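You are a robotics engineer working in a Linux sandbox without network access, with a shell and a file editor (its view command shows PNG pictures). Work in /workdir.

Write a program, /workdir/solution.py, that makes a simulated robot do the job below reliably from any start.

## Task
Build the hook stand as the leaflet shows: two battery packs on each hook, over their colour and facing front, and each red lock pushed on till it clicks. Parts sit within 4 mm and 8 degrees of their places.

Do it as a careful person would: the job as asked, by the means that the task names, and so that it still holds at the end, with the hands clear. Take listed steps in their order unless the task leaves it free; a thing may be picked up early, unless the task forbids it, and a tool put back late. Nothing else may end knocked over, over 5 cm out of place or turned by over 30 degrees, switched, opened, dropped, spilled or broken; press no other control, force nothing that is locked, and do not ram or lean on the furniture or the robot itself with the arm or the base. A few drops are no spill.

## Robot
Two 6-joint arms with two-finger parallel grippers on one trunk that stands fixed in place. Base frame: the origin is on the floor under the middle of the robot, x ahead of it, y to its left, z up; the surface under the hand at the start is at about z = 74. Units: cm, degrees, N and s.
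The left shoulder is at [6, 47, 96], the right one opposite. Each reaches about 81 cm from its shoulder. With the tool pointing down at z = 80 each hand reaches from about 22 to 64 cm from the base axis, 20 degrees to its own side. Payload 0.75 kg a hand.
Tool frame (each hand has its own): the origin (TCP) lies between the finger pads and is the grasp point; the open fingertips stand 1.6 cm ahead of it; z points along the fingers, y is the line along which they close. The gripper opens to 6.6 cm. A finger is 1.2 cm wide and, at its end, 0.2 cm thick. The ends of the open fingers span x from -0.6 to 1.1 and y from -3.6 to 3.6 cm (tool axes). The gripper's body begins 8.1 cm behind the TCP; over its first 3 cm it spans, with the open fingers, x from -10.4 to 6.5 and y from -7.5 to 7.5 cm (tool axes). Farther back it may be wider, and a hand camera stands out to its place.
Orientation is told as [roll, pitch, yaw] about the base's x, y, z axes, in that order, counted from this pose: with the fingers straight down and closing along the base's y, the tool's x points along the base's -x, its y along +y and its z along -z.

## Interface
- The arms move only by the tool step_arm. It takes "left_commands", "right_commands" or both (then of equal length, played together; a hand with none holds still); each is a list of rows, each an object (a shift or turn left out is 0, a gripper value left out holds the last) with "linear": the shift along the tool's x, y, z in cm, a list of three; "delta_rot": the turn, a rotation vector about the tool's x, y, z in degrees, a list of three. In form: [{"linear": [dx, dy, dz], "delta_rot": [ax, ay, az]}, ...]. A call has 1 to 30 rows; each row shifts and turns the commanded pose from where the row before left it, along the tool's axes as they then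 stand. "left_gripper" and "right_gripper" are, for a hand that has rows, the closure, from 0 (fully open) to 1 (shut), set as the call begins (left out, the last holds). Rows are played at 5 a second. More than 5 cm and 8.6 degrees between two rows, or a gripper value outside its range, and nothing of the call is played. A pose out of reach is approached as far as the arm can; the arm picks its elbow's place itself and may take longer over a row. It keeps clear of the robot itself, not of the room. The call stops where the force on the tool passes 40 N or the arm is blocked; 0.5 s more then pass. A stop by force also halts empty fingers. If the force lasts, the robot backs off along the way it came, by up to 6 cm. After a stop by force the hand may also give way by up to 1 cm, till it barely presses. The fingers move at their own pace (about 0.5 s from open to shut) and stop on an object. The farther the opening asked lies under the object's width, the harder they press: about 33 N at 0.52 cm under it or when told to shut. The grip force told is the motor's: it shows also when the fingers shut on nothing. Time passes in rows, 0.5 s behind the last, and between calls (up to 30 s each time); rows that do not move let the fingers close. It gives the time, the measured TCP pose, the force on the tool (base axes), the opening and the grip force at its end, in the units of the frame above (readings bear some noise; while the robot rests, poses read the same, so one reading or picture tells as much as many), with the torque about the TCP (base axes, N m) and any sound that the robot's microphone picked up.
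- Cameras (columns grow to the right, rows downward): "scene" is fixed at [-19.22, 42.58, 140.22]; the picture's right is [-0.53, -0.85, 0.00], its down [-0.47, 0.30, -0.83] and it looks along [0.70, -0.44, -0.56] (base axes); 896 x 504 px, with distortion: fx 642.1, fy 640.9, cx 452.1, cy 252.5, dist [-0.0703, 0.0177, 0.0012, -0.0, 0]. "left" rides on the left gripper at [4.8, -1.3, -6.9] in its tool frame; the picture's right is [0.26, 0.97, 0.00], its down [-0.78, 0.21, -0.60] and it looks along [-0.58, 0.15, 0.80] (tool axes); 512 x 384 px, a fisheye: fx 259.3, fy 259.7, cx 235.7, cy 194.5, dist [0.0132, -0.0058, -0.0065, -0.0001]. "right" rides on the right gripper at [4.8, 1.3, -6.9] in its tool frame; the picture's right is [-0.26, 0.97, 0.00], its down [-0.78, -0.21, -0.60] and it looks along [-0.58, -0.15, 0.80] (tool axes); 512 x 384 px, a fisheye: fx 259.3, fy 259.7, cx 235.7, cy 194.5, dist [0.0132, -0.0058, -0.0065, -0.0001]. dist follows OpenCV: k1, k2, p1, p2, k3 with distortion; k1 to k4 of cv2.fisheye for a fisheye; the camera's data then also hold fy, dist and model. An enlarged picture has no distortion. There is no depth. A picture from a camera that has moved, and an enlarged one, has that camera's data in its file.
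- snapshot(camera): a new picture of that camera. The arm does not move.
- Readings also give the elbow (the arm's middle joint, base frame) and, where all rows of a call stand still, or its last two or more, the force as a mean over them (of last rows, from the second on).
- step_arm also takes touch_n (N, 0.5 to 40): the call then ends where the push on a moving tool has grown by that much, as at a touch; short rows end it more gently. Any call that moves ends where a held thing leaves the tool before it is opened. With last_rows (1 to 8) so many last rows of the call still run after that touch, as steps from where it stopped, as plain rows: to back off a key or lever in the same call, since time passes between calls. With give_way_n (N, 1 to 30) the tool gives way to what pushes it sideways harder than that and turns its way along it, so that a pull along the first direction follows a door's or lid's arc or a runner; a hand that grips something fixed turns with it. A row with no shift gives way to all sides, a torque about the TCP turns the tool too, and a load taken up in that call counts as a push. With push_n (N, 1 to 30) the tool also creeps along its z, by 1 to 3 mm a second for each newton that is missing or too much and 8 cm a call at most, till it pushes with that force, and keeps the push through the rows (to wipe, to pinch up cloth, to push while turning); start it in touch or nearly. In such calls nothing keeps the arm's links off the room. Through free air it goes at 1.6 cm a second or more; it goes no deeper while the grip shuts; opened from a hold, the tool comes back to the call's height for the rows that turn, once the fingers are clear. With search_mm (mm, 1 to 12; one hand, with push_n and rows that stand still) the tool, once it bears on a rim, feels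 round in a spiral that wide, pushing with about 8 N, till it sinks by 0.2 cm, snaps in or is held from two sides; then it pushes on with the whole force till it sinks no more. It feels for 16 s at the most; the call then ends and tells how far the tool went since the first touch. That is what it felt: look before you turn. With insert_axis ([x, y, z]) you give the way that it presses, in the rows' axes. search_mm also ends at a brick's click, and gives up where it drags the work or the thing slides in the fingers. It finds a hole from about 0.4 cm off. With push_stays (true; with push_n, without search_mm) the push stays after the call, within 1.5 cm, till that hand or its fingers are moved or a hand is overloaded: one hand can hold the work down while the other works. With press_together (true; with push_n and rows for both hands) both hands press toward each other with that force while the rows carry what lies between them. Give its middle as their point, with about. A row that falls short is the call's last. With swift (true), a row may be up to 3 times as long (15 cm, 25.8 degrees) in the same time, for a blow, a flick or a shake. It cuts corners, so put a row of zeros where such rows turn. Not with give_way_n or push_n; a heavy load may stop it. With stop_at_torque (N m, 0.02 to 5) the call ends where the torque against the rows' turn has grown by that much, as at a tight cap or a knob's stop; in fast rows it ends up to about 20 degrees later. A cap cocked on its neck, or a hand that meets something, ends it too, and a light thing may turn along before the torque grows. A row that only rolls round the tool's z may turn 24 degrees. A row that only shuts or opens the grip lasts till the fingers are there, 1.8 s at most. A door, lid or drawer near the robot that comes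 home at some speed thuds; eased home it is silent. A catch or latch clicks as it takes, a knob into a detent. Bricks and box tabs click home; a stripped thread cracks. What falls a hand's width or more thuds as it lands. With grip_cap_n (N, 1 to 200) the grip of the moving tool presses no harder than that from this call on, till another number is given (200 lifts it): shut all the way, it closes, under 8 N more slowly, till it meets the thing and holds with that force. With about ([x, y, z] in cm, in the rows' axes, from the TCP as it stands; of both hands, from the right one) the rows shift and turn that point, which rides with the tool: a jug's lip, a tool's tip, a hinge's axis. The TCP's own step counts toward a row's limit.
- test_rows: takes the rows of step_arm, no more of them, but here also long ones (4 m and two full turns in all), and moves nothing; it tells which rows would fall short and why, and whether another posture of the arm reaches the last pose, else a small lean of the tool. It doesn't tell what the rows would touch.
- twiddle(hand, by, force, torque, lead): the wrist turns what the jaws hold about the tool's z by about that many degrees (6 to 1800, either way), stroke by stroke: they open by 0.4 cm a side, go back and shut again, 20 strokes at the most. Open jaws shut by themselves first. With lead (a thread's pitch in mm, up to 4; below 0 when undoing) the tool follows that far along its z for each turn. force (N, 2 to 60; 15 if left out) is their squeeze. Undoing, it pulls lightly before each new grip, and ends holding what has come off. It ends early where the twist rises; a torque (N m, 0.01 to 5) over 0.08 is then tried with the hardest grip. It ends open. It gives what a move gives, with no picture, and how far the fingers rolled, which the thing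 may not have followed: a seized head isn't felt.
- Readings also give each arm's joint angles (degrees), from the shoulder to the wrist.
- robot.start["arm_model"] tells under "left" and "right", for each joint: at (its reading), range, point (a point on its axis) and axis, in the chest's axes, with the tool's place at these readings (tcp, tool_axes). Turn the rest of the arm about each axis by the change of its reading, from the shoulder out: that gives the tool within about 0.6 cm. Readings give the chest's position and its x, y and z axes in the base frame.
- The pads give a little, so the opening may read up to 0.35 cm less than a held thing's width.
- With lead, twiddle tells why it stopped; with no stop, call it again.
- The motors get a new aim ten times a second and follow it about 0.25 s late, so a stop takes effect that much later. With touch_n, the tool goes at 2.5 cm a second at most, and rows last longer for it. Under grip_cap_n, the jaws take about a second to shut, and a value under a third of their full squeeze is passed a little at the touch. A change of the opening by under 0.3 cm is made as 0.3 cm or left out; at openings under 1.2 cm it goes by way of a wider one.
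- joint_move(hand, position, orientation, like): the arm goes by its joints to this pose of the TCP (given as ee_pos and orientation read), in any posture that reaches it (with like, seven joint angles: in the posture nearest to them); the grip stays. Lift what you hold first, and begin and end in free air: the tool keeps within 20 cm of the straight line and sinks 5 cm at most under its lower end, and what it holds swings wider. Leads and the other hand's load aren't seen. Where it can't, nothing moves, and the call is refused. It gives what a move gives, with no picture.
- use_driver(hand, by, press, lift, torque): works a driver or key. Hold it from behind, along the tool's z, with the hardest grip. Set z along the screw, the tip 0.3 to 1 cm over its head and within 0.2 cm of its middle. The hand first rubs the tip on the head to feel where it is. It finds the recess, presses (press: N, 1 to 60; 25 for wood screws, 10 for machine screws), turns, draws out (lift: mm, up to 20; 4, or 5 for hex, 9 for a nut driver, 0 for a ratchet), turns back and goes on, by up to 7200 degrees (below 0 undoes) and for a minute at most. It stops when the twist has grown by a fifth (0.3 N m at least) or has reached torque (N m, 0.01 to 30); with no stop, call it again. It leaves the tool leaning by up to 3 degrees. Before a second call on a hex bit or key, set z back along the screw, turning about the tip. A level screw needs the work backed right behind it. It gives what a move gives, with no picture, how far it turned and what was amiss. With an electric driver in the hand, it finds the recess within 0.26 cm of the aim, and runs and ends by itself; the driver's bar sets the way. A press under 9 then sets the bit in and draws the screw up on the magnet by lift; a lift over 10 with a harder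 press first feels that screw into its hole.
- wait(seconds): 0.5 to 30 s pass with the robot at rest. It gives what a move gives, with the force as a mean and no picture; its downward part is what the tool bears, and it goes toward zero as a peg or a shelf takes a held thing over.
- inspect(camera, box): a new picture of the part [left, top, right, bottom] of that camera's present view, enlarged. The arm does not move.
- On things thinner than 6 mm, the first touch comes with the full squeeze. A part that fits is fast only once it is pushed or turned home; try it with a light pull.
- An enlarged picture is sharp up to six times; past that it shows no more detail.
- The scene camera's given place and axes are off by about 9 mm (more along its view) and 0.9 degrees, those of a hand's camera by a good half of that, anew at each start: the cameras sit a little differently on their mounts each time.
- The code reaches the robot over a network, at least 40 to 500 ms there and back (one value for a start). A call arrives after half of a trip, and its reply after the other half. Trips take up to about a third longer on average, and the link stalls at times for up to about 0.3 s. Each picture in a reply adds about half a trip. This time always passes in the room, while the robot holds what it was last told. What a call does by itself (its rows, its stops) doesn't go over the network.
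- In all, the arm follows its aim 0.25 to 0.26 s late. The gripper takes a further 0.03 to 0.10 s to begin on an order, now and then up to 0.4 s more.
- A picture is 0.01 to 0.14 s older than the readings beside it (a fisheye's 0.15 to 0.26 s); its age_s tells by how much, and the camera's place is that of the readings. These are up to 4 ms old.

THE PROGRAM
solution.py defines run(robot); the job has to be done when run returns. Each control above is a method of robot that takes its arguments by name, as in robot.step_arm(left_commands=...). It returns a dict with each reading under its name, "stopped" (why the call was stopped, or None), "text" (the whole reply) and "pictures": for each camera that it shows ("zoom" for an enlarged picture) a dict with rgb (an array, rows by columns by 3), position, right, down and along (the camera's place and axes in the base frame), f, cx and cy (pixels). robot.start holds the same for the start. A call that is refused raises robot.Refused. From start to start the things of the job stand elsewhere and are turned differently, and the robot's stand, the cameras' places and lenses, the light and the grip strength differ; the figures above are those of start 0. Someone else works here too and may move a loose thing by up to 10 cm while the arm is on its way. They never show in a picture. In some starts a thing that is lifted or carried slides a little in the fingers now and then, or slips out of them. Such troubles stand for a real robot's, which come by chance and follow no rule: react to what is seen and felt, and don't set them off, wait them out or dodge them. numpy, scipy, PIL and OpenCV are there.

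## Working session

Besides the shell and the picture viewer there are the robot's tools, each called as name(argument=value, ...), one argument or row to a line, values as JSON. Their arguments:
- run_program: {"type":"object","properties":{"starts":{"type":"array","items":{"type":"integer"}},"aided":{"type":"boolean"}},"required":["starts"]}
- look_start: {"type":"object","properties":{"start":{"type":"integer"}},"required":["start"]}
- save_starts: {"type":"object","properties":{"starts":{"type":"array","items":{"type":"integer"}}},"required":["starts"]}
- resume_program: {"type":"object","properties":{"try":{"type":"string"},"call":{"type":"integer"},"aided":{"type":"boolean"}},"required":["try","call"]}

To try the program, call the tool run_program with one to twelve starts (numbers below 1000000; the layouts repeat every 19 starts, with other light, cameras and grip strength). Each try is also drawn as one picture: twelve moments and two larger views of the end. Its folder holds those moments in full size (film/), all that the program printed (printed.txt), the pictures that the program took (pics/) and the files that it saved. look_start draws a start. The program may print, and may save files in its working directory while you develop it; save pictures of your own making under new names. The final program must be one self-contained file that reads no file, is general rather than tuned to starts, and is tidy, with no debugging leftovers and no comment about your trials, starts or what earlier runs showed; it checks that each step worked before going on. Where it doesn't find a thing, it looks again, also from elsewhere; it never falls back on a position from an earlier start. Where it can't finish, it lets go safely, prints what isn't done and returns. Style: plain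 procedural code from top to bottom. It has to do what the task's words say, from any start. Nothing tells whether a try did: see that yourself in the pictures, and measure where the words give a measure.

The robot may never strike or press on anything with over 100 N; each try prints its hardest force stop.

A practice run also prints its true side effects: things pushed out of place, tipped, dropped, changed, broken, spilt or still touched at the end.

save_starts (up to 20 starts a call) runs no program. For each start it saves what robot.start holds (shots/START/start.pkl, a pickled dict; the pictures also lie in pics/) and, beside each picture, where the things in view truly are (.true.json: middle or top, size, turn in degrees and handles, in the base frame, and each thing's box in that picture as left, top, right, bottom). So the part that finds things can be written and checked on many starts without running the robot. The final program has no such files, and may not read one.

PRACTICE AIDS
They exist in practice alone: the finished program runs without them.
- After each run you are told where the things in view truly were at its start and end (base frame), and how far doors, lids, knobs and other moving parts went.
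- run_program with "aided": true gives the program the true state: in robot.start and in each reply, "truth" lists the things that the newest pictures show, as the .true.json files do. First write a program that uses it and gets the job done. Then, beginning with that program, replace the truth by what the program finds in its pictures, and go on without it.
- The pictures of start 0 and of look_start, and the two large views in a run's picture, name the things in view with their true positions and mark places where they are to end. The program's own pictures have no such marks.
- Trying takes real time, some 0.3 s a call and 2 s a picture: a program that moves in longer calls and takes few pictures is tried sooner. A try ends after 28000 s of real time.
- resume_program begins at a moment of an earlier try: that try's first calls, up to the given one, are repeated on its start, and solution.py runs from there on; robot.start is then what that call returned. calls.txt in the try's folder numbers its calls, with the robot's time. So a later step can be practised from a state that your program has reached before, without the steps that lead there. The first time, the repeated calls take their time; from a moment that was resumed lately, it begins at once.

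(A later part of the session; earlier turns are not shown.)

View /tmp/m0.png

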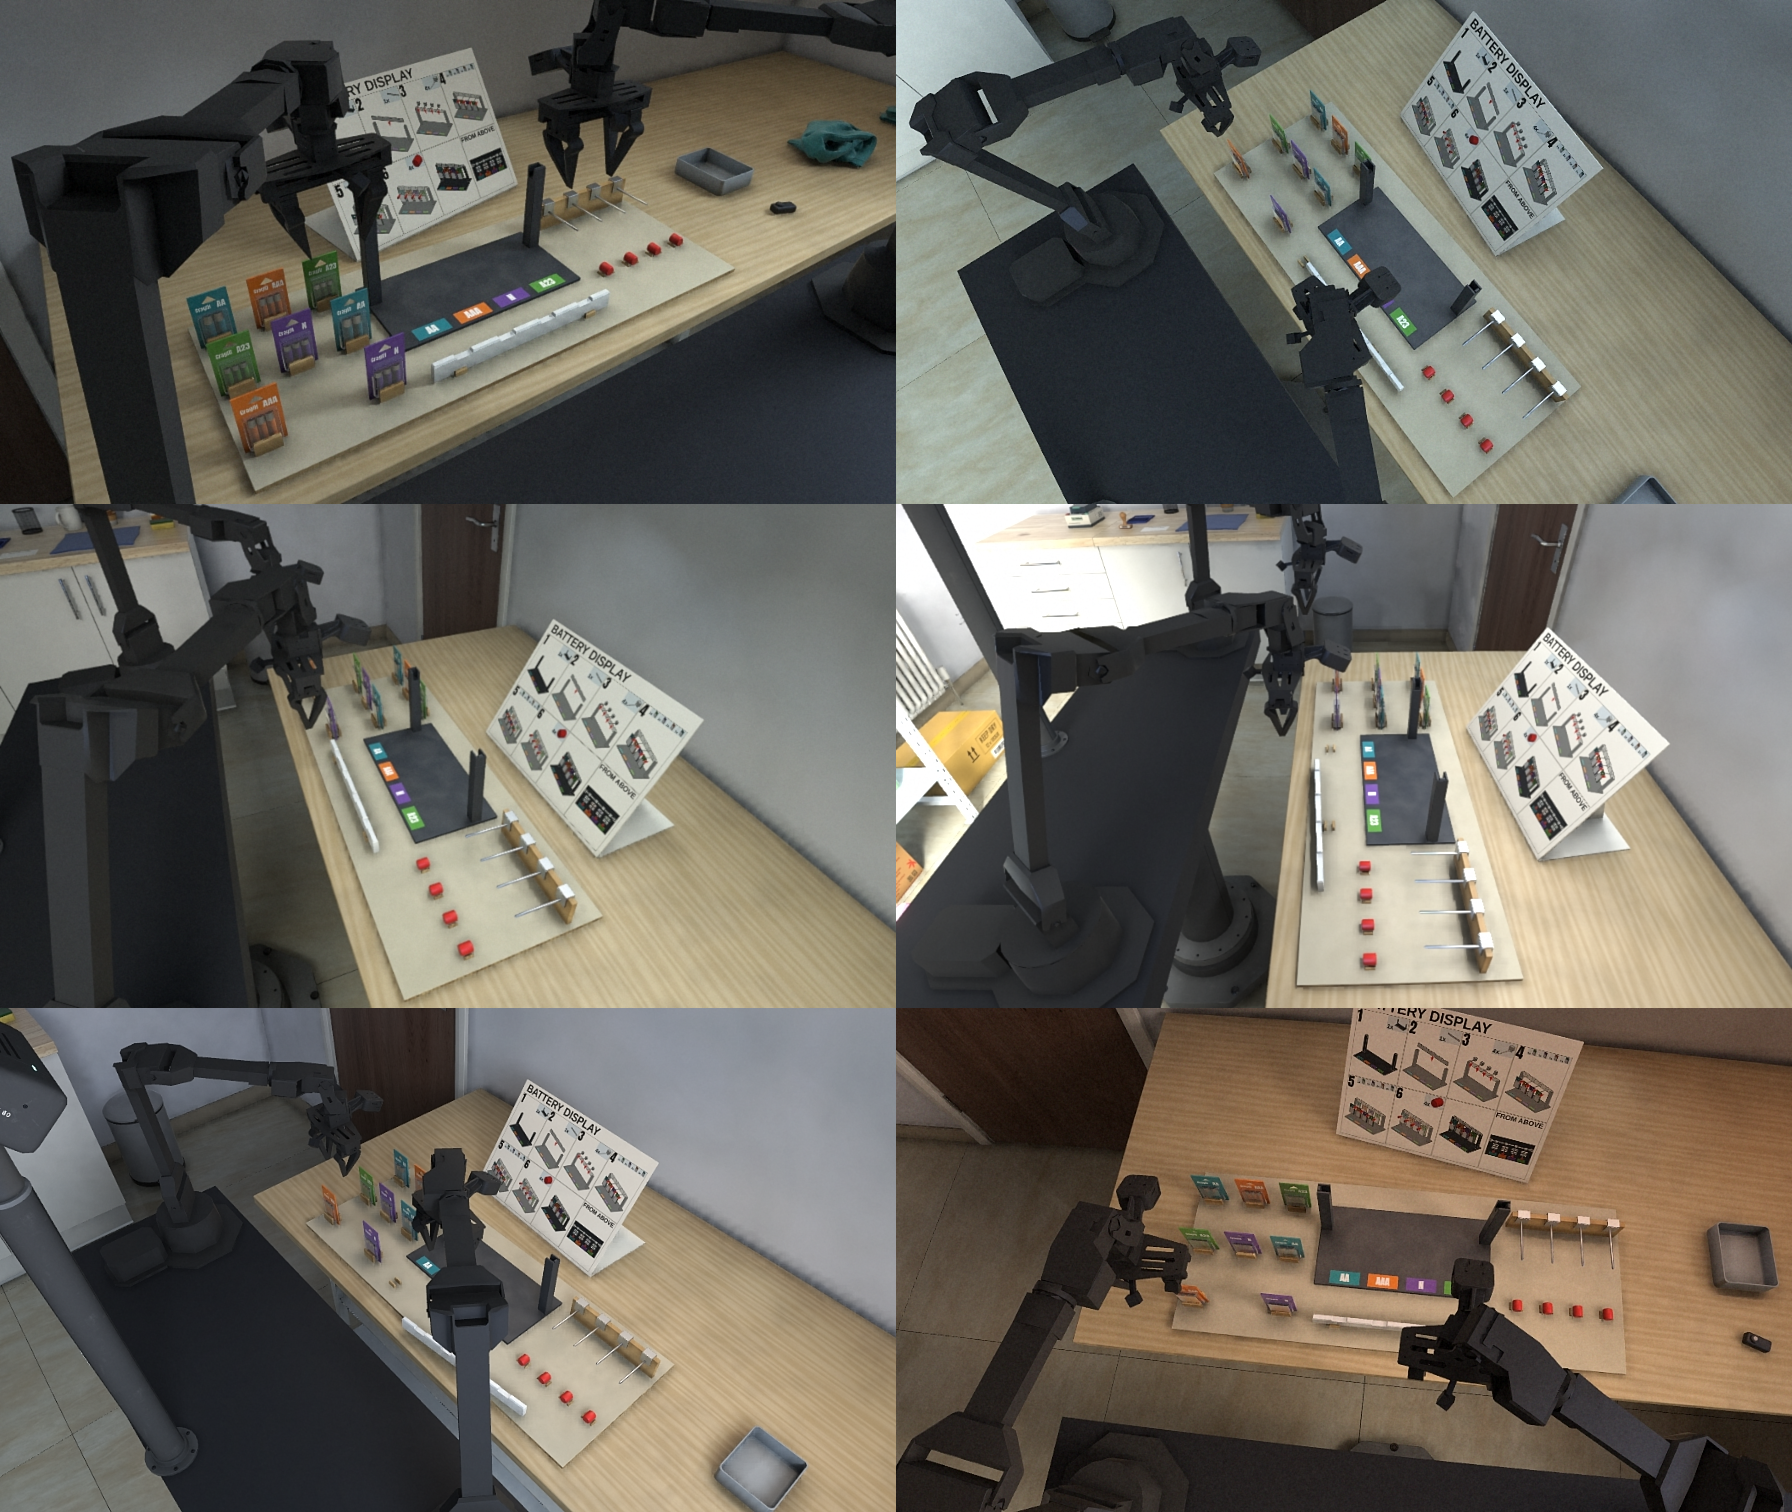

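```bash
cd /workdir; python3 -c "
import json,pickle,numpy as np
for s in range(19):
    T={}
    for c in ['scene','left','right']:
        for t in json.load(open(f'shots/{s}/pics/000_{c}.true.json'))['things']:
            T[(t['name'],tuple(t['centre']))]=t
    d=pickle.load(open(f'shots/{s}/start.pkl','rb'))
    print('---',s, 'cam',np.round(d['pictures']['scene']['position']),d['pictures']['scene']['f'],d['pictures']['scene']['rgb'].shape,d['pictures']['left']['f'],d['pictures']['left']['rgb'].shape, d['left_ee_pos'],d['right_ee_pos'], d['chest position'])
    for n in sorted(set(k[0] for k in T)):
        print('   ',n[:8],' '.join('%.1f,%.1f'%(k[1][0],k[1][1])+('' if T[k]['yaw']==-90 else '(%g)'%T[k]['yaw']) for k in sorted(T) if k[0]==n), set(k[1][2] for k in T if k[0]==n), set(tuple(T[k]['size']) for k in T if k[0]==n))
"
```

```text
--- 0 cam [-19.  43. 140.] 642.1 (504, 896, 3) 259.3 (384, 512, 3) [39.51, 21.64, 100.64] [33.53, -10.87, 102.95] [-0.01, -0.01, 95.98]
    battery  37.3,17.3 37.3,34.5 48.3,17.3 48.3,25.9 48.3,34.5 59.3,17.3 59.3,25.9 59.3,34.5 {79.5} {(5.6, 1.7, 9.5)}
    display  55.3,-44.6 55.3,-38.8 55.3,-33.0 55.3,-27.2 {79.5} {(2.4, 2.8, 9.9)}
    notched  35.8,-5.0 {76.3} {(32.2, 1.0, 3.1)}
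    stop loc 42.3,-38.8 42.3,-33.0 42.3,-27.2 {75.7} {(1.8, 1.8, 2.0)}
--- 1 cam [ 21. -15. 178.] 512.1 (504, 896, 3) 259.3 (384, 512, 3) [34.62, 46.32, 101.24] [28.64, 1.13, 97.31] [-0.01, -0.01, 96.0]
    battery  37.3,32.3 37.3,49.5 48.3,32.3 48.3,40.9 48.3,49.5 59.3,32.3 59.3,40.9 59.3,49.5 {79.5} {(5.6, 1.7, 9.5)}
    display  55.2,-23.8 55.2,-12.2 55.3,-29.6 55.3,-18.0 {79.5, 79.4} {(2.4, 2.8, 9.9)}
    notched  35.8,4.4 {76.3} {(32.2, 1.0, 3.1)}
    stop loc 42.3,-23.8 42.3,-18.0 42.3,-12.2 {75.7} {(1.8, 1.8, 2.0)}
--- 2 cam [ 29. -74. 143.] 496.4 (504, 896, 3) 259.3 (384, 512, 3) [33.67, 24.78, 100.56] [34.6, -6.36, 101.09] [0.03, -0.01, 95.99]
    battery  42.3,22.3 42.3,39.5 53.3,22.3 53.3,30.9 53.3,39.5 64.3,22.3 64.3,30.9 64.3,39.5 {79.5} {(5.6, 1.7, 9.5)}
    display  60.3,-39.6 60.3,-33.8 60.3,-28.0 60.3,-22.2 {79.5} {(2.4, 2.8, 9.9)}
    notched  40.8,0.0 {76.3} {(32.2, 1.0, 3.1)}
    stop loc 47.3,-33.8 47.3,-28.0 47.3,-22.2 {75.7} {(1.8, 1.8, 2.0)}
--- 3 cam [ 44. -79. 146.] 467.5 (504, 896, 3) 259.3 (384, 512, 3) [36.1, 21.04, 105.28] [33.43, -11.13, 97.45] [-0.01, 0.02, 96.02]
    battery  42.3,17.3 42.3,34.5 53.3,17.3 53.3,25.9 53.3,34.5 64.3,17.3 64.3,25.9 64.3,34.5 {79.5} {(5.6, 1.7, 9.5)}
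    display  60.3,-44.6 60.3,-38.8 60.3,-33.0 60.3,-27.2 {79.5} {(2.4, 2.8, 9.9)}
    notched  38.7,-15.8(93) {76.3} {(32.2, 1.0, 3.1)}
    stop loc 47.3,-38.8 47.3,-33.0 47.3,-27.2 {75.7} {(1.8, 1.8, 2.0)}
--- 4 cam [-19. -69. 182.] 642.1 (504, 896, 3) 259.3 (384, 512, 3) [34.62, 28.43, 100.45] [34.59, -6.17, 99.81] [-0.01, 0.02, 96.0]
    battery  37.3,22.3 37.3,39.5 48.3,22.3 48.3,30.9 48.3,39.5 59.3,22.3 59.3,30.9 59.3,39.5 {79.5} {(5.6, 1.7, 9.5)}
    display  55.3,-39.6 55.3,-33.8 55.3,-28.0 55.3,-22.2 {79.5} {(2.4, 2.8, 9.9)}
    notched  31.7,-14.9(97) {76.3} {(32.2, 1.0, 3.1)}
    stop loc 42.3,-33.8 42.3,-28.0 42.3,-22.2 {75.7} {(1.8, 1.8, 2.0)}
--- 5 cam [ 15.  10. 179.] 557.9 (504, 896, 3) 259.3 (384, 512, 3) [37.58, 42.83, 100.71] [28.68, -0.58, 104.04] [0.0, -0.02, 96.02]
    battery  42.3,27.3 42.3,44.5 53.3,27.3 53.3,35.9 53.3,44.5 64.3,27.3 64.3,35.9 64.3,44.5 {79.5} {(5.6, 1.7, 9.5)}
    display  60.3,-34.6 60.3,-28.8 60.3,-23.0 60.3,-17.2 {79.5} {(2.4, 2.8, 9.9)}
    notched  40.8,5.0 {76.3} {(32.2, 1.0, 3.1)}
    stop loc 47.3,-28.8 47.3,-23.0 47.3,-17.2 {75.7} {(1.8, 1.8, 2.0)}
--- 6 cam [-12. -69. 188.] 642.1 (504, 896, 3) 259.3 (384, 512, 3) [43.3, 29.3, 103.06] [34.83, -5.05, 102.62] [-0.01, 0.01, 96.0]
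    battery  37.3,22.3 37.3,39.5 48.3,22.3 48.3,30.9 48.3,39.5 59.3,22.3 59.3,30.9 59.3,39.5 {79.5} {(5.6, 1.7, 9.5)}
    display  55.3,-39.6 55.3,-33.8 55.3,-28.0 55.3,-22.2 {79.5} {(2.4, 2.8, 9.9)}
    notched  31.7,-12.1(81) {76.3} {(32.2, 1.0, 3.1)}
    stop loc 42.3,-33.8 42.3,-28.0 42.3,-22.2 {75.7} {(1.8, 1.8, 2.0)}
--- 7 cam [-34. -32. 122.] 642.1 (504, 896, 3) 259.3 (384, 512, 3) [30.35, 35.03, 105.85] [28.74, -0.97, 103.72] [0.01, 0.01, 96.02]
    battery  37.3,27.3 37.3,44.5 48.3,27.3 48.3,35.9 48.3,44.5 59.3,27.3 59.3,37.5 59.3,44.5 {79.5} {(5.6, 1.7, 9.5)}
    display  55.3,-34.6 55.3,-28.8 55.3,-23.0 55.3,-17.2 {79.5} {(2.4, 2.8, 9.9)}
    notched  33.3,-0.2(86) {76.3} {(32.2, 1.0, 3.1)}
    stop loc 42.3,-28.8 42.3,-23.0 42.3,-17.2 {75.7} {(1.8, 1.8, 2.0)}
--- 8 cam [  -2. -126.  121.] 642.1 (504, 896, 3) 259.3 (384, 512, 3) [30.76, 17.63, 106.46] [37.68, -17.9, 99.75] [0.01, -0.0, 96.02]
    battery  42.3,12.3 42.3,29.5 53.3,12.3 53.3,20.9 53.3,29.5 64.3,12.3 64.3,20.9 64.3,29.5 {79.5} {(5.6, 1.7, 9.5)}
    display  60.3,-49.6 60.3,-43.8 60.3,-38.0 60.3,-32.2 {79.5} {(2.4, 2.8, 9.9)}
    notched  33.5,-18.5(-101) {74.8} {(32.2, 1.0, 3.1)}
    stop loc 47.3,-43.8 47.3,-38.0 47.3,-32.2 {75.7} {(1.8, 1.8, 2.0)}
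--- 9 cam [  8. -71. 191.] 642.1 (504, 896, 3) 259.3 (384, 512, 3) [33.82, 24.67, 108.43] [34.52, -6.84, 97.36] [0.01, -0.01, 95.98]
    battery  32.3,22.3 32.3,39.5 43.3,22.3 43.3,30.9 43.3,39.5 54.3,22.3 54.3,30.9 54.3,39.5 {79.5} {(5.6, 1.7, 9.5)}
    display  50.3,-39.6 50.3,-33.8 50.3,-28.0 50.3,-22.2 {79.5} {(2.4, 2.8, 9.9)}
    notched  61.3,-9.4(-89) {75.5} {(32.2, 1.0, 3.1)}
    stop loc 37.3,-33.8 37.3,-28.0 37.3,-22.2 {75.7} {(1.8, 1.8, 2.0)}
--- 10 cam [ 24. -64. 141.] 493.8 (504, 896, 3) 259.3 (384, 512, 3) [38.31, 45.84, 107.05] [28.51, 2.74, 97.26] [0.01, -0.0, 95.99]
    battery  42.3,32.3 42.3,49.5 53.3,32.3 53.3,40.9 53.3,49.5 64.3,32.3 64.3,40.9 64.3,49.5 {79.5} {(5.6, 1.7, 9.5)}
    display  60.3,-29.6 60.3,-23.8 60.3,-18.0 60.3,-12.2 {79.5} {(2.4, 2.8, 9.9)}
    notched  37.6,2.3(95) {76.3} {(32.2, 1.0, 3.1)}
    stop loc 47.3,-23.8 47.3,-18.0 47.3,-12.2 {75.7} {(1.8, 1.8, 2.0)}
--- 11 cam [ 17.  72. 141.] 642.1 (504, 896, 3) 259.3 (384, 512, 3) [34.12, 24.21, 103.98] [34.26, -7.86, 97.46] [-0.01, 0.0, 95.99]
    battery  32.3,17.3 32.3,34.5 43.3,17.3 43.3,25.9 43.3,34.5 54.3,17.3 54.3,25.9 54.3,34.5 {79.5} {(5.6, 1.7, 9.5)}
    display  50.3,-44.6 50.3,-38.8 50.3,-33.0 50.3,-27.2 {79.5} {(2.4, 2.8, 9.9)}
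    notched  30.8,-5.0 {76.3} {(32.2, 1.0, 3.1)}
    stop loc 37.3,-38.8 37.3,-33.0 37.3,-27.2 {75.7} {(1.8, 1.8, 2.0)}
--- 12 cam [-21. -85. 171.] 642.1 (504, 896, 3) 259.3 (384, 512, 3) [44.12, 35.74, 104.28] [34.79, -4.94, 97.37] [-0.02, -0.01, 96.01]
    battery  32.3,17.3 32.3,34.5 43.3,17.3 43.3,25.9 43.3,34.5 54.3,17.3 54.3,25.9 54.3,34.5 {79.5} {(5.6, 1.7, 9.5)}
    display  50.3,-44.6 50.3,-38.8 50.3,-33.0 50.3,-27.2 {79.5} {(2.4, 2.8, 9.9)}
    notched  30.8,-5.0 {76.3} {(32.2, 1.0, 3.1)}
    stop loc 37.3,-38.8 37.3,-33.0 37.3,-27.2 {75.7} {(1.8, 1.8, 2.0)}
--- 13 cam [  8. -76. 194.] 642.1 (504, 896, 3) 259.3 (384, 512, 3) [34.43, 23.62, 101.47] [33.86, -9.81, 101.89] [-0.0, 0.0, 96.01]
    battery  42.3,17.3 42.3,34.5 53.3,17.3 53.3,25.9 53.3,34.5 64.3,17.3 64.3,25.9 64.3,34.5 {79.5} {(5.6, 1.7, 9.5)}
    display  60.3,-44.6 60.3,-38.8 60.3,-33.0 60.3,-27.2 {79.5} {(2.4, 2.8, 9.9)}
    notched  33.4,3.1(80) {74.8} {(32.2, 1.0, 3.1)}
    stop loc 47.3,-38.8 47.3,-33.0 47.3,-27.2 {75.7} {(1.8, 1.8, 2.0)}
--- 14 cam [ -5.  33. 163.] 596.7 (504, 896, 3) 259.3 (384, 512, 3) [36.0, 21.24, 101.41] [32.88, -12.7, 99.87] [-0.02, 0.01, 96.01]
    battery  32.3,12.3 32.3,29.5 43.3,12.3 43.3,20.9 43.3,29.5 54.3,12.3 54.3,20.9 54.3,29.5 {79.5} {(5.6, 1.7, 9.5)}
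    display  50.3,-49.6 50.3,-43.8 50.3,-38.0 50.3,-32.2 {79.5} {(2.4, 2.8, 9.9)}
    notched  30.8,-10.0 {76.3} {(32.2, 1.0, 3.1)}
    stop loc 37.3,-43.8 37.3,-38.0 37.3,-32.2 {75.7} {(1.8, 1.8, 2.0)}
--- 15 cam [ 10. -19. 178.] 530.1 (504, 896, 3) 259.3 (384, 512, 3) [40.08, 38.76, 105.71] [35.09, 0.4, 97.2] [0.0, 0.01, 95.99]
    battery  32.3,27.3 32.3,44.5 43.3,27.3 43.3,35.9 43.3,44.5 54.3,27.3 54.3,35.9 54.3,44.5 {79.5} {(5.6, 1.7, 9.5)}
    display  50.3,-34.6 50.3,-28.8 50.3,-23.0 50.3,-17.2 {79.5} {(2.4, 2.8, 9.9)}
    notched  30.8,5.0 {76.3} {(32.2, 1.0, 3.1)}
    stop loc 37.3,-28.8 37.3,-23.0 37.3,-17.2 {75.7} {(1.8, 1.8, 2.0)}
--- 16 cam [ 25. -67. 149.] 513.4 (504, 896, 3) 259.3 (384, 512, 3) [39.52, 27.31, 101.43] [28.52, -3.97, 105.95] [0.0, 0.01, 96.0]
    battery  42.3,22.3 42.3,39.5 53.3,22.3 53.3,30.9 53.3,39.5 64.3,22.3 64.3,30.9 64.3,39.5 {79.5} {(5.6, 1.7, 9.5)}
    display  60.3,-39.6 60.3,-33.8 60.3,-28.0 60.3,-22.2 {79.5} {(2.4, 2.8, 9.9)}
    notched  40.8,0.0 {76.3} {(32.2, 1.0, 3.1)}
    stop loc 47.3,-33.8 47.3,-28.0 47.3,-22.2 {75.7} {(1.8, 1.8, 2.0)}
--- 17 cam [  7. -16. 178.] 588.6 (504, 896, 3) 259.3 (384, 512, 3) [40.18, 37.55, 106.66] [28.67, -2.67, 105.9] [0.01, 0.0, 96.0]
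    battery  32.3,22.3 32.3,39.5 43.3,22.3 43.3,30.9 43.3,39.5 54.3,22.3 54.3,30.9 54.3,39.5 {79.5} {(5.6, 1.7, 9.5)}
    display  50.3,-39.6 50.3,-33.8 50.3,-28.0 50.3,-22.2 {79.5} {(2.4, 2.8, 9.9)}
    notched  30.8,0.0 {76.3} {(32.2, 1.0, 3.1)}
    stop loc 37.3,-33.8 37.3,-28.0 37.3,-22.2 {75.7} {(1.8, 1.8, 2.0)}
--- 18 cam [ 24. -82. 159.] 589.0 (504, 896, 3) 259.3 (384, 512, 3) [34.2, 24.06, 107.01] [38.62, -62.42, 96.29] [0.01, 0.01, 96.0]
    battery  47.3,27.3 47.3,44.5 58.3,27.3 58.3,35.9 58.3,44.5 69.3,27.3 69.3,35.9 69.3,44.5 {79.5} {(5.6, 1.7, 9.5)}
    display  65.3,-34.6 65.3,-28.8 65.3,-23.0 65.3,-17.2 {79.5} {(2.4, 2.8, 9.9)}
    notched  41.6,-3.5(-97) {76.3} {(32.2, 1.0, 3.1)}
    stop loc 52.3,-28.8 52.3,-23.0 52.3,-17.2 {75.7} {(1.8, 1.8, 2.0)}
```

View /tmp/m6.png

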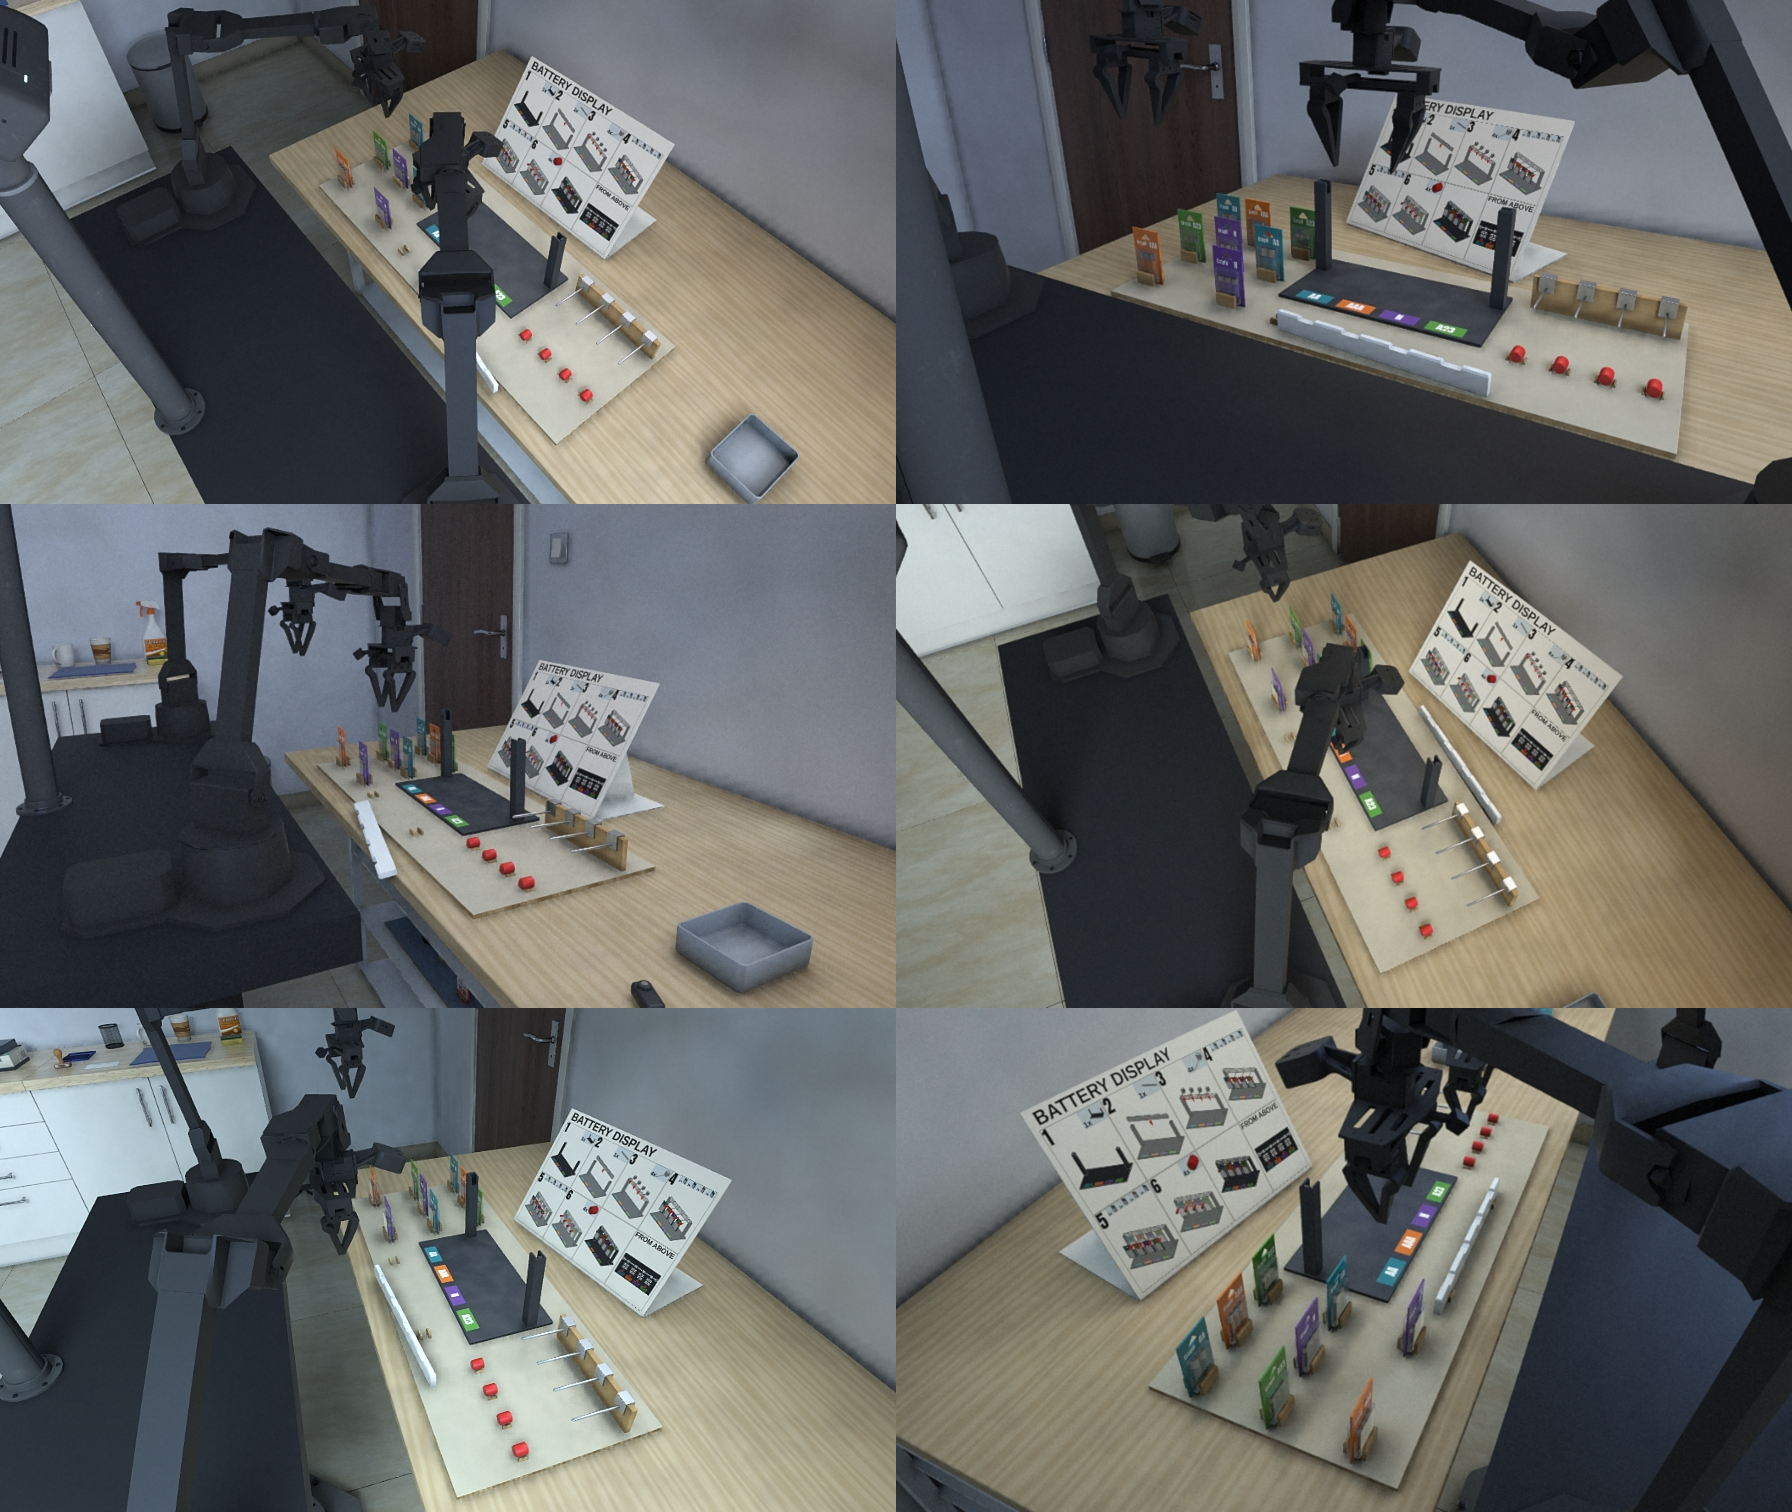

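View /tmp/m12.png

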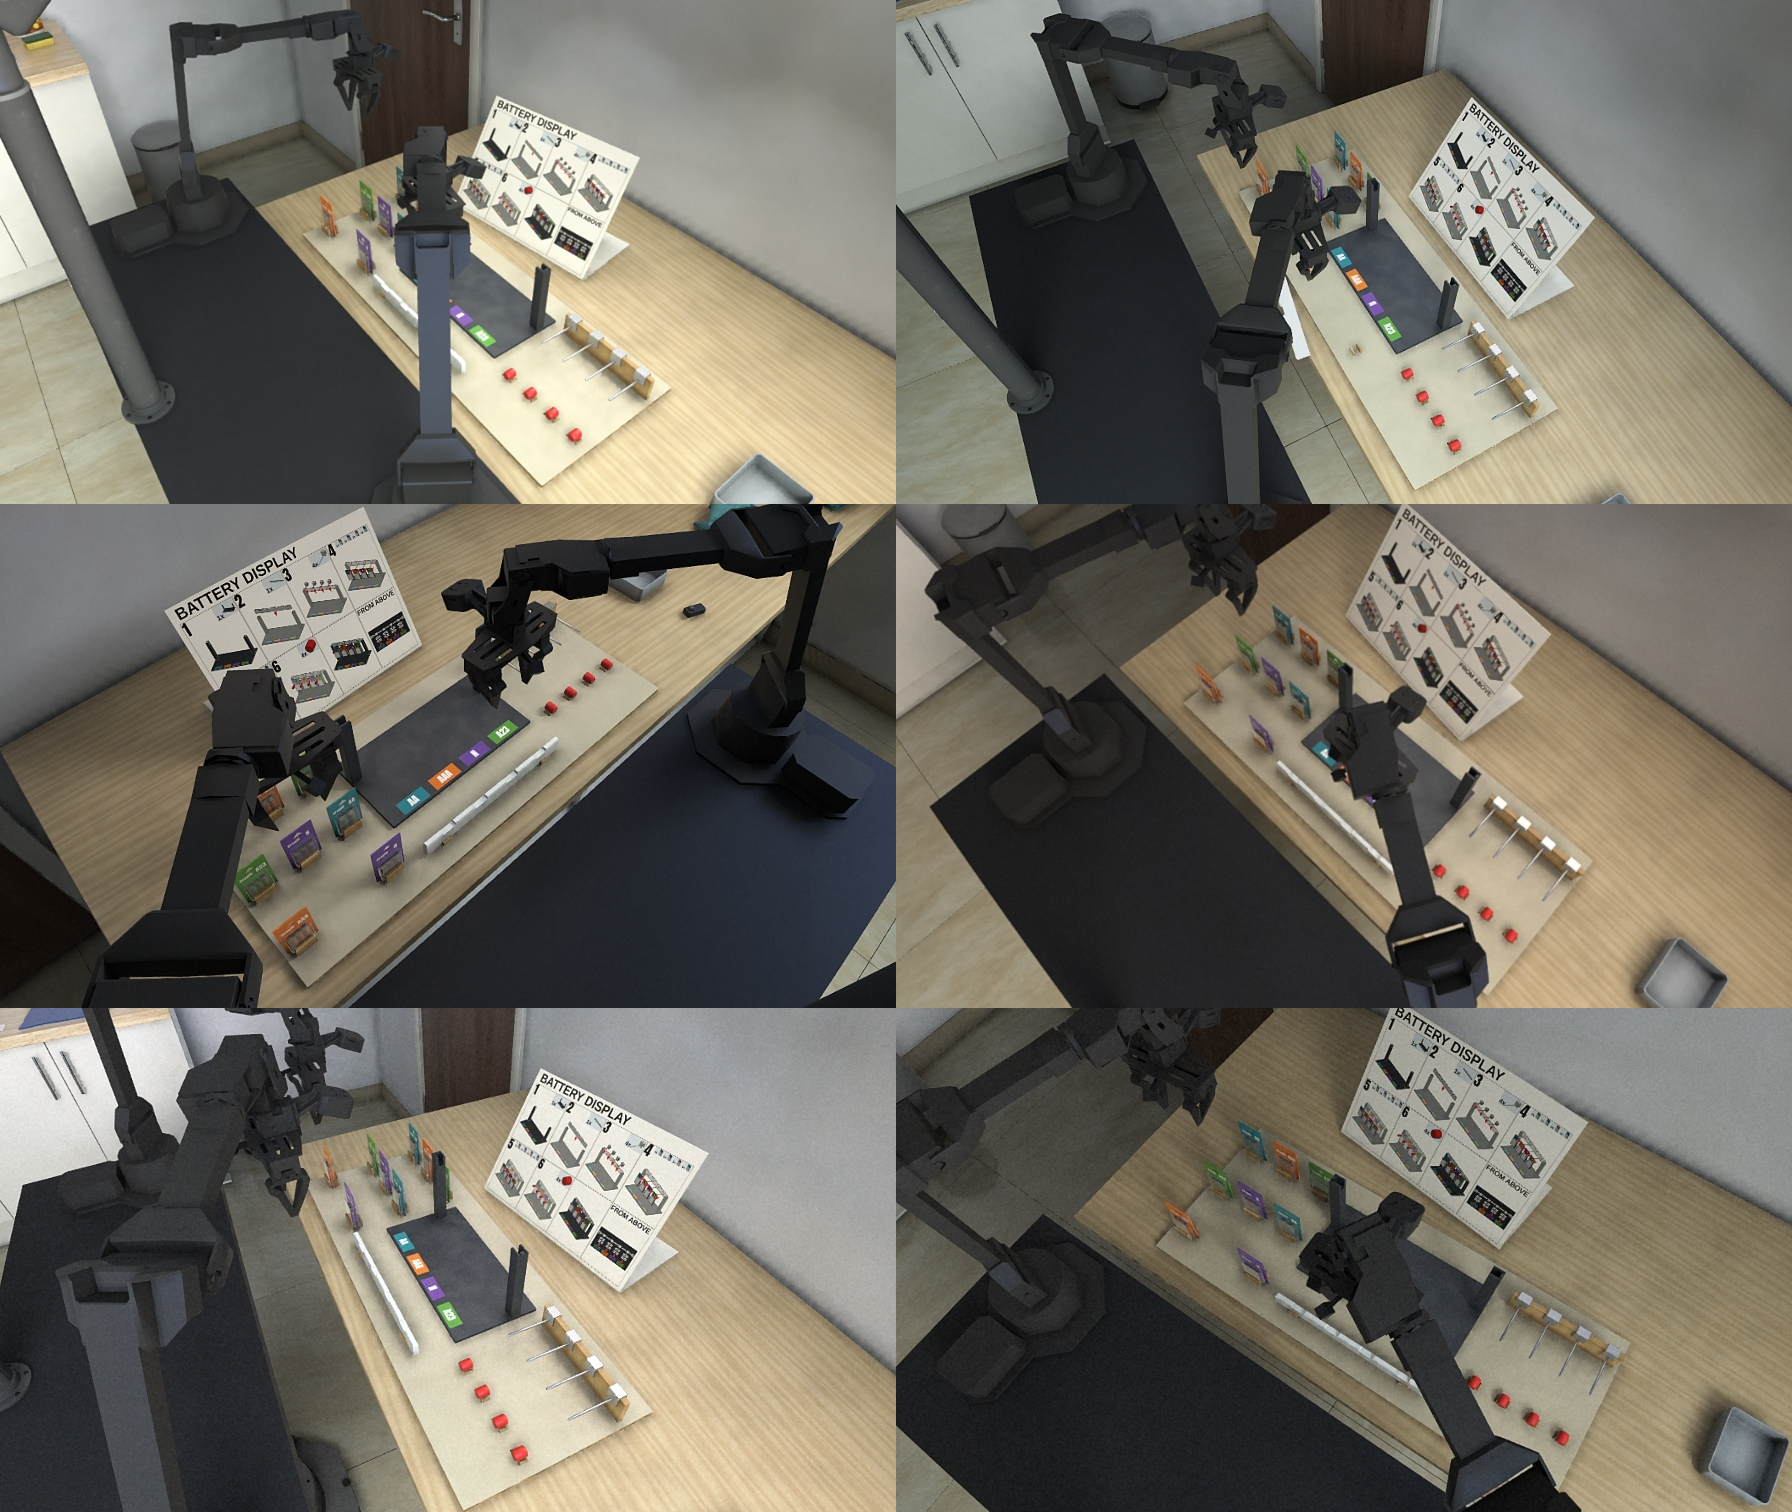

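```bash
cd /workdir; cat > solution.py <<'E'
import numpy as np
def run(robot):
    for cam,box in [("scene",[120,0,420,300]),("scene",[130,60,290,200]),("scene",[250,10,410,150]),("scene",[190,160,340,280]),("scene",[300,90,420,210]),("scene",[270,330,370,410]),("scene",[380,160,460,280]),("scene",[520,160,620,320]),("scene",[550,95,620,170])]:
        r=robot.inspect(camera=cam,box=box)
        p=r["pictures"]["zoom"]
        print(box,{k:(v.shape if k=="rgb" else v) for k,v in p.items()}, r.get("clock"), r["text"][:300])
E
```

```text
(no output)
```

run_program(
  starts=[11],
)

```text
start 11: the program ran to its end; ended at 2 s after 9 calls; force stops 0; side effects: none; picture: runs/002_start11/film.png
truly, at the start (base frame, cm): notched crossbar middle [30.8, -5.0, 76.3], turned -90.0 degrees; display hook middle [50.3, -27.2, 79.5], turned -90.0 degrees; battery pack middle [54.3, 34.5, 79.5], turned -90.0 degrees; battery pack middle [43.3, 17.3, 79.5], turned -90.0 degrees; display hook middle [50.3, -33.0, 79.5], turned -90.0 degrees; battery pack middle [54.3, 25.9, 79.5], turned -90.0 degrees; battery pack middle [32.3, 34.5, 79.5], turned -90.0 degrees; display hook middle [50.3, -38.8, 79.5], turned -90.0 degrees; battery pack middle [43.3, 25.9, 79.5], turned -90.0 degrees; battery pack middle [32.3, 17.3, 79.5], turned -90.0 degrees; display hook middle [50.3, -44.6, 79.5], turned -90.0 degrees; battery pack middle [54.3, 17.3, 79.5], turned -90.0 degrees; battery pack middle [43.3, 34.5, 79.5], turned -90.0 degrees; stop lock middle [37.3, -27.2, 75.7], turned -90.0 degrees; stop lock middle [37.3, -33.0, 75.7], turned -90.0 degrees; stop lock middle [37.3, -38.8, 75.7], turned -90.0 degrees
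truly, at the end (base frame, cm): notched crossbar middle [30.8, -5.0, 76.3], turned -90.0 degrees; display hook middle [50.3, -27.2, 79.5], turned -90.0 degrees; battery pack middle [54.3, 34.5, 79.5], turned -90.0 degrees; battery pack middle [43.3, 17.3, 79.5], turned -90.0 degrees; display hook middle [50.3, -33.0, 79.5], turned -90.0 degrees; battery pack middle [54.3, 25.9, 79.5], turned -90.0 degrees; battery pack middle [32.3, 34.5, 79.5], turned -90.0 degrees; display hook middle [50.3, -38.8, 79.5], turned -90.0 degrees; battery pack middle [43.3, 25.9, 79.5], turned -90.0 degrees; battery pack middle [32.3, 17.3, 79.5], turned -90.0 degrees; display hook middle [50.3, -44.6, 79.5], turned -90.0 degrees; battery pack middle [54.3, 17.3, 79.5], turned -90.0 degrees; battery pack middle [43.3, 34.5, 79.5], turned -90.0 degrees; stop lock middle [37.3, -27.2, 75.7], turned -90.0 degrees; stop lock middle [37.3, -33.0, 75.7], turned -90.0 degrees; stop lock middle [37.3, -38.8, 75.7], turned -90.0 degrees
,  0.6127, -0.7406]), 'along': array([ 0.304 , -0.6754, -0.6719]), 'f': 2240.1, 'cx': 1307.7, 'cy': 690.1, 'age_s': 0.115, 'rgb': (506, 896, 3)} None 3.49 times; it has an f, cx and cy of its own
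[250, 10, 410, 150] {'position': array([ 17.39,  72.35, 140.57]), 'right': array([-0.9119, -0.4104,  0.    ]), 'down': array([-0.2758,  0.6127, -0.7406]), 'along': array([ 0.304 , -0.6754, -0.6719]), 'f': 2246.6, 'cx': 881.7, 'cy': 865.9, 'age_s': 0.115, 'rgb': (506, 896, 3)} None 3.50 times; it has an f, cx and cy of its own
[190, 160, 340, 280] {'position': array([ 17.39,  72.35, 140.57]), 'right': array([-0.9119, -0.4104,  0.    ]), 'down': array([-0.2758,  0.6127, -0.7406]), 'along': array([ 0.304 , -0.6754, -0.6719]), 'f': 2665.5, 'cx': 1232.5, 'cy': 390.4, 'age_s': 0.126, 'rgb': (506, 896, 3)} None 4.15 times; it has an f, cx and cy of its own
[300, 90, 420, 210] {'position': array([ 17.39,  72.35, 140.57]), 'right': array([-0.9119, -0.4104,  0.    ]), 'down': array([-0.2758,  0.6127, -0.7406]), 'along': array([ 0.304 , -0.6754, -0.6719]), 'f': 2665.5, 'cx': 833.3, 'cy': 682.4, 'age_s': 0.136, 'rgb': (506, 896, 3)} None 4.15 times; it has an f, cx and cy of its own
[270, 330, 370, 410] {'position': array([ 17.39,  72.35, 140.57]), 'right': array([-0.9119, -0.4104,  0.    ]), 'down': array([-0.2758,  0.6127, -0.7406]), 'along': array([ 0.304 , -0.6754, -0.6719]), 'f': 3988.6, 'cx': 1274.2, 'cy': -483.0, 'age_s': 0.113, 'rgb': (506, 896, 3)} None 6.21 times; it has an f, cx and cy of its own
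[380, 160, 460, 280] {'position': array([ 17.39,  72.35, 140.57]), 'right': array([-0.9119, -0.4104,  0.    ]), 'down': array([-0.2758,  0.6127, -0.7406]), 'along': array([ 0.304 , -0.6754, -0.6719]), 'f': 2693.8, 'cx': 582.9, 'cy': 389.9, 'age_s': 0.114, 'rgb': (506, 896, 3)} None 4.20 times; it has an f, cx and cy of its own
[520, 160, 620, 320] {'position': array([ 17.39,  72.35, 140.57]), 'right': array([-0.9119, -0.4104,  0.    ]), 'down': array([-0.2758,  0.6127, -0.7406]), 'along': array([ 0.304 , -0.6754, -0.6719]), 'f': 2012.2, 'cx': 76.6, 'cy': 292.5, 'age_s': 0.124, 'rgb': (506, 896, 3)} None 3.13 times; it has an f, cx and cy of its own
[550, 95, 620, 170] {'position': array([ 17.39,  72.35, 140.57]), 'right': array([-0.9119, -0.4104,  0.    ]), 'down': array([-0.2758,  0.6127, -0.7406]), 'along': array([ 0.304 , -0.6754, -0.6719]), 'f': 4245.9, 'cx': -437.3, 'cy': 1053.8, 'age_s': 0.111, 'rgb': (506, 896, 3)} None 6.61 times; it has an f, cx and cy of its own
```

```bash
cd /workdir; ls -R runs/002_start11 | head -60; cat runs/002_start11/calls.txt
cat > /workdir/mont.py <<'E'
import sys
from PIL import Image
def mont(files,out,cols=2,scale=1.0):
    ims=[Image.open(f).convert('RGB') for f in files]
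    ims=[i.resize((int(i.width*scale),int(i.height*scale)),Image.LANCZOS) for i in ims]
    w=max(i.width for i in ims);h=max(i.height for i in ims)
    W=Image.new('RGB',(w*cols,h*((len(ims)+cols-1)//cols)))
    for k,i in enumerate(ims): W.paste(i,((k%cols)*w,(k//cols)*h))
    W.save(out)
if __name__=='__main__':
    mont(sys.argv[4:],sys.argv[1],int(sys.argv[2]),float(sys.argv[3]))
E
python3 mont.py /tmp/a.png 2 1 $(ls runs/002_start11/pics/*zoom*.png | sed -n 2,5p); python3 mont.py /tmp/b.png 2 1 $(ls runs/002_start11/pics/*zoom*.png | sed -n 6,9p)
```

```text
runs/002_start11:
calls.txt
film
film.png
pics
printed.txt
solution.py

runs/002_start11/film:
00_0s.png
01_0s.png
02_0s.png
03_0s.png
04_0s.png
05_0s.png
06_2s.png
07_2s.png
08_2s.png
09_2s.png
10_2s.png
11_2s.png

runs/002_start11/pics:
000_left.json
000_left.png
000_right.json
000_right.png
000_scene.json
000_scene.png
001_zoom.json
001_zoom.png
002_zoom.json
002_zoom.png
003_zoom.json
003_zoom.png
004_zoom.json
004_zoom.png
005_zoom.json
005_zoom.png
006_zoom.json
006_zoom.png
007_zoom.json
007_zoom.png
008_zoom.json
008_zoom.png
009_zoom.json
009_zoom.png
1 0.1 s inspect
2 0.3 s inspect
3 0.5 s inspect
4 0.7 s inspect
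5 0.9 s inspect
6 1.1 s inspect
7 1.3 s inspect
8 1.6 s inspect
9 1.8 s inspect
```

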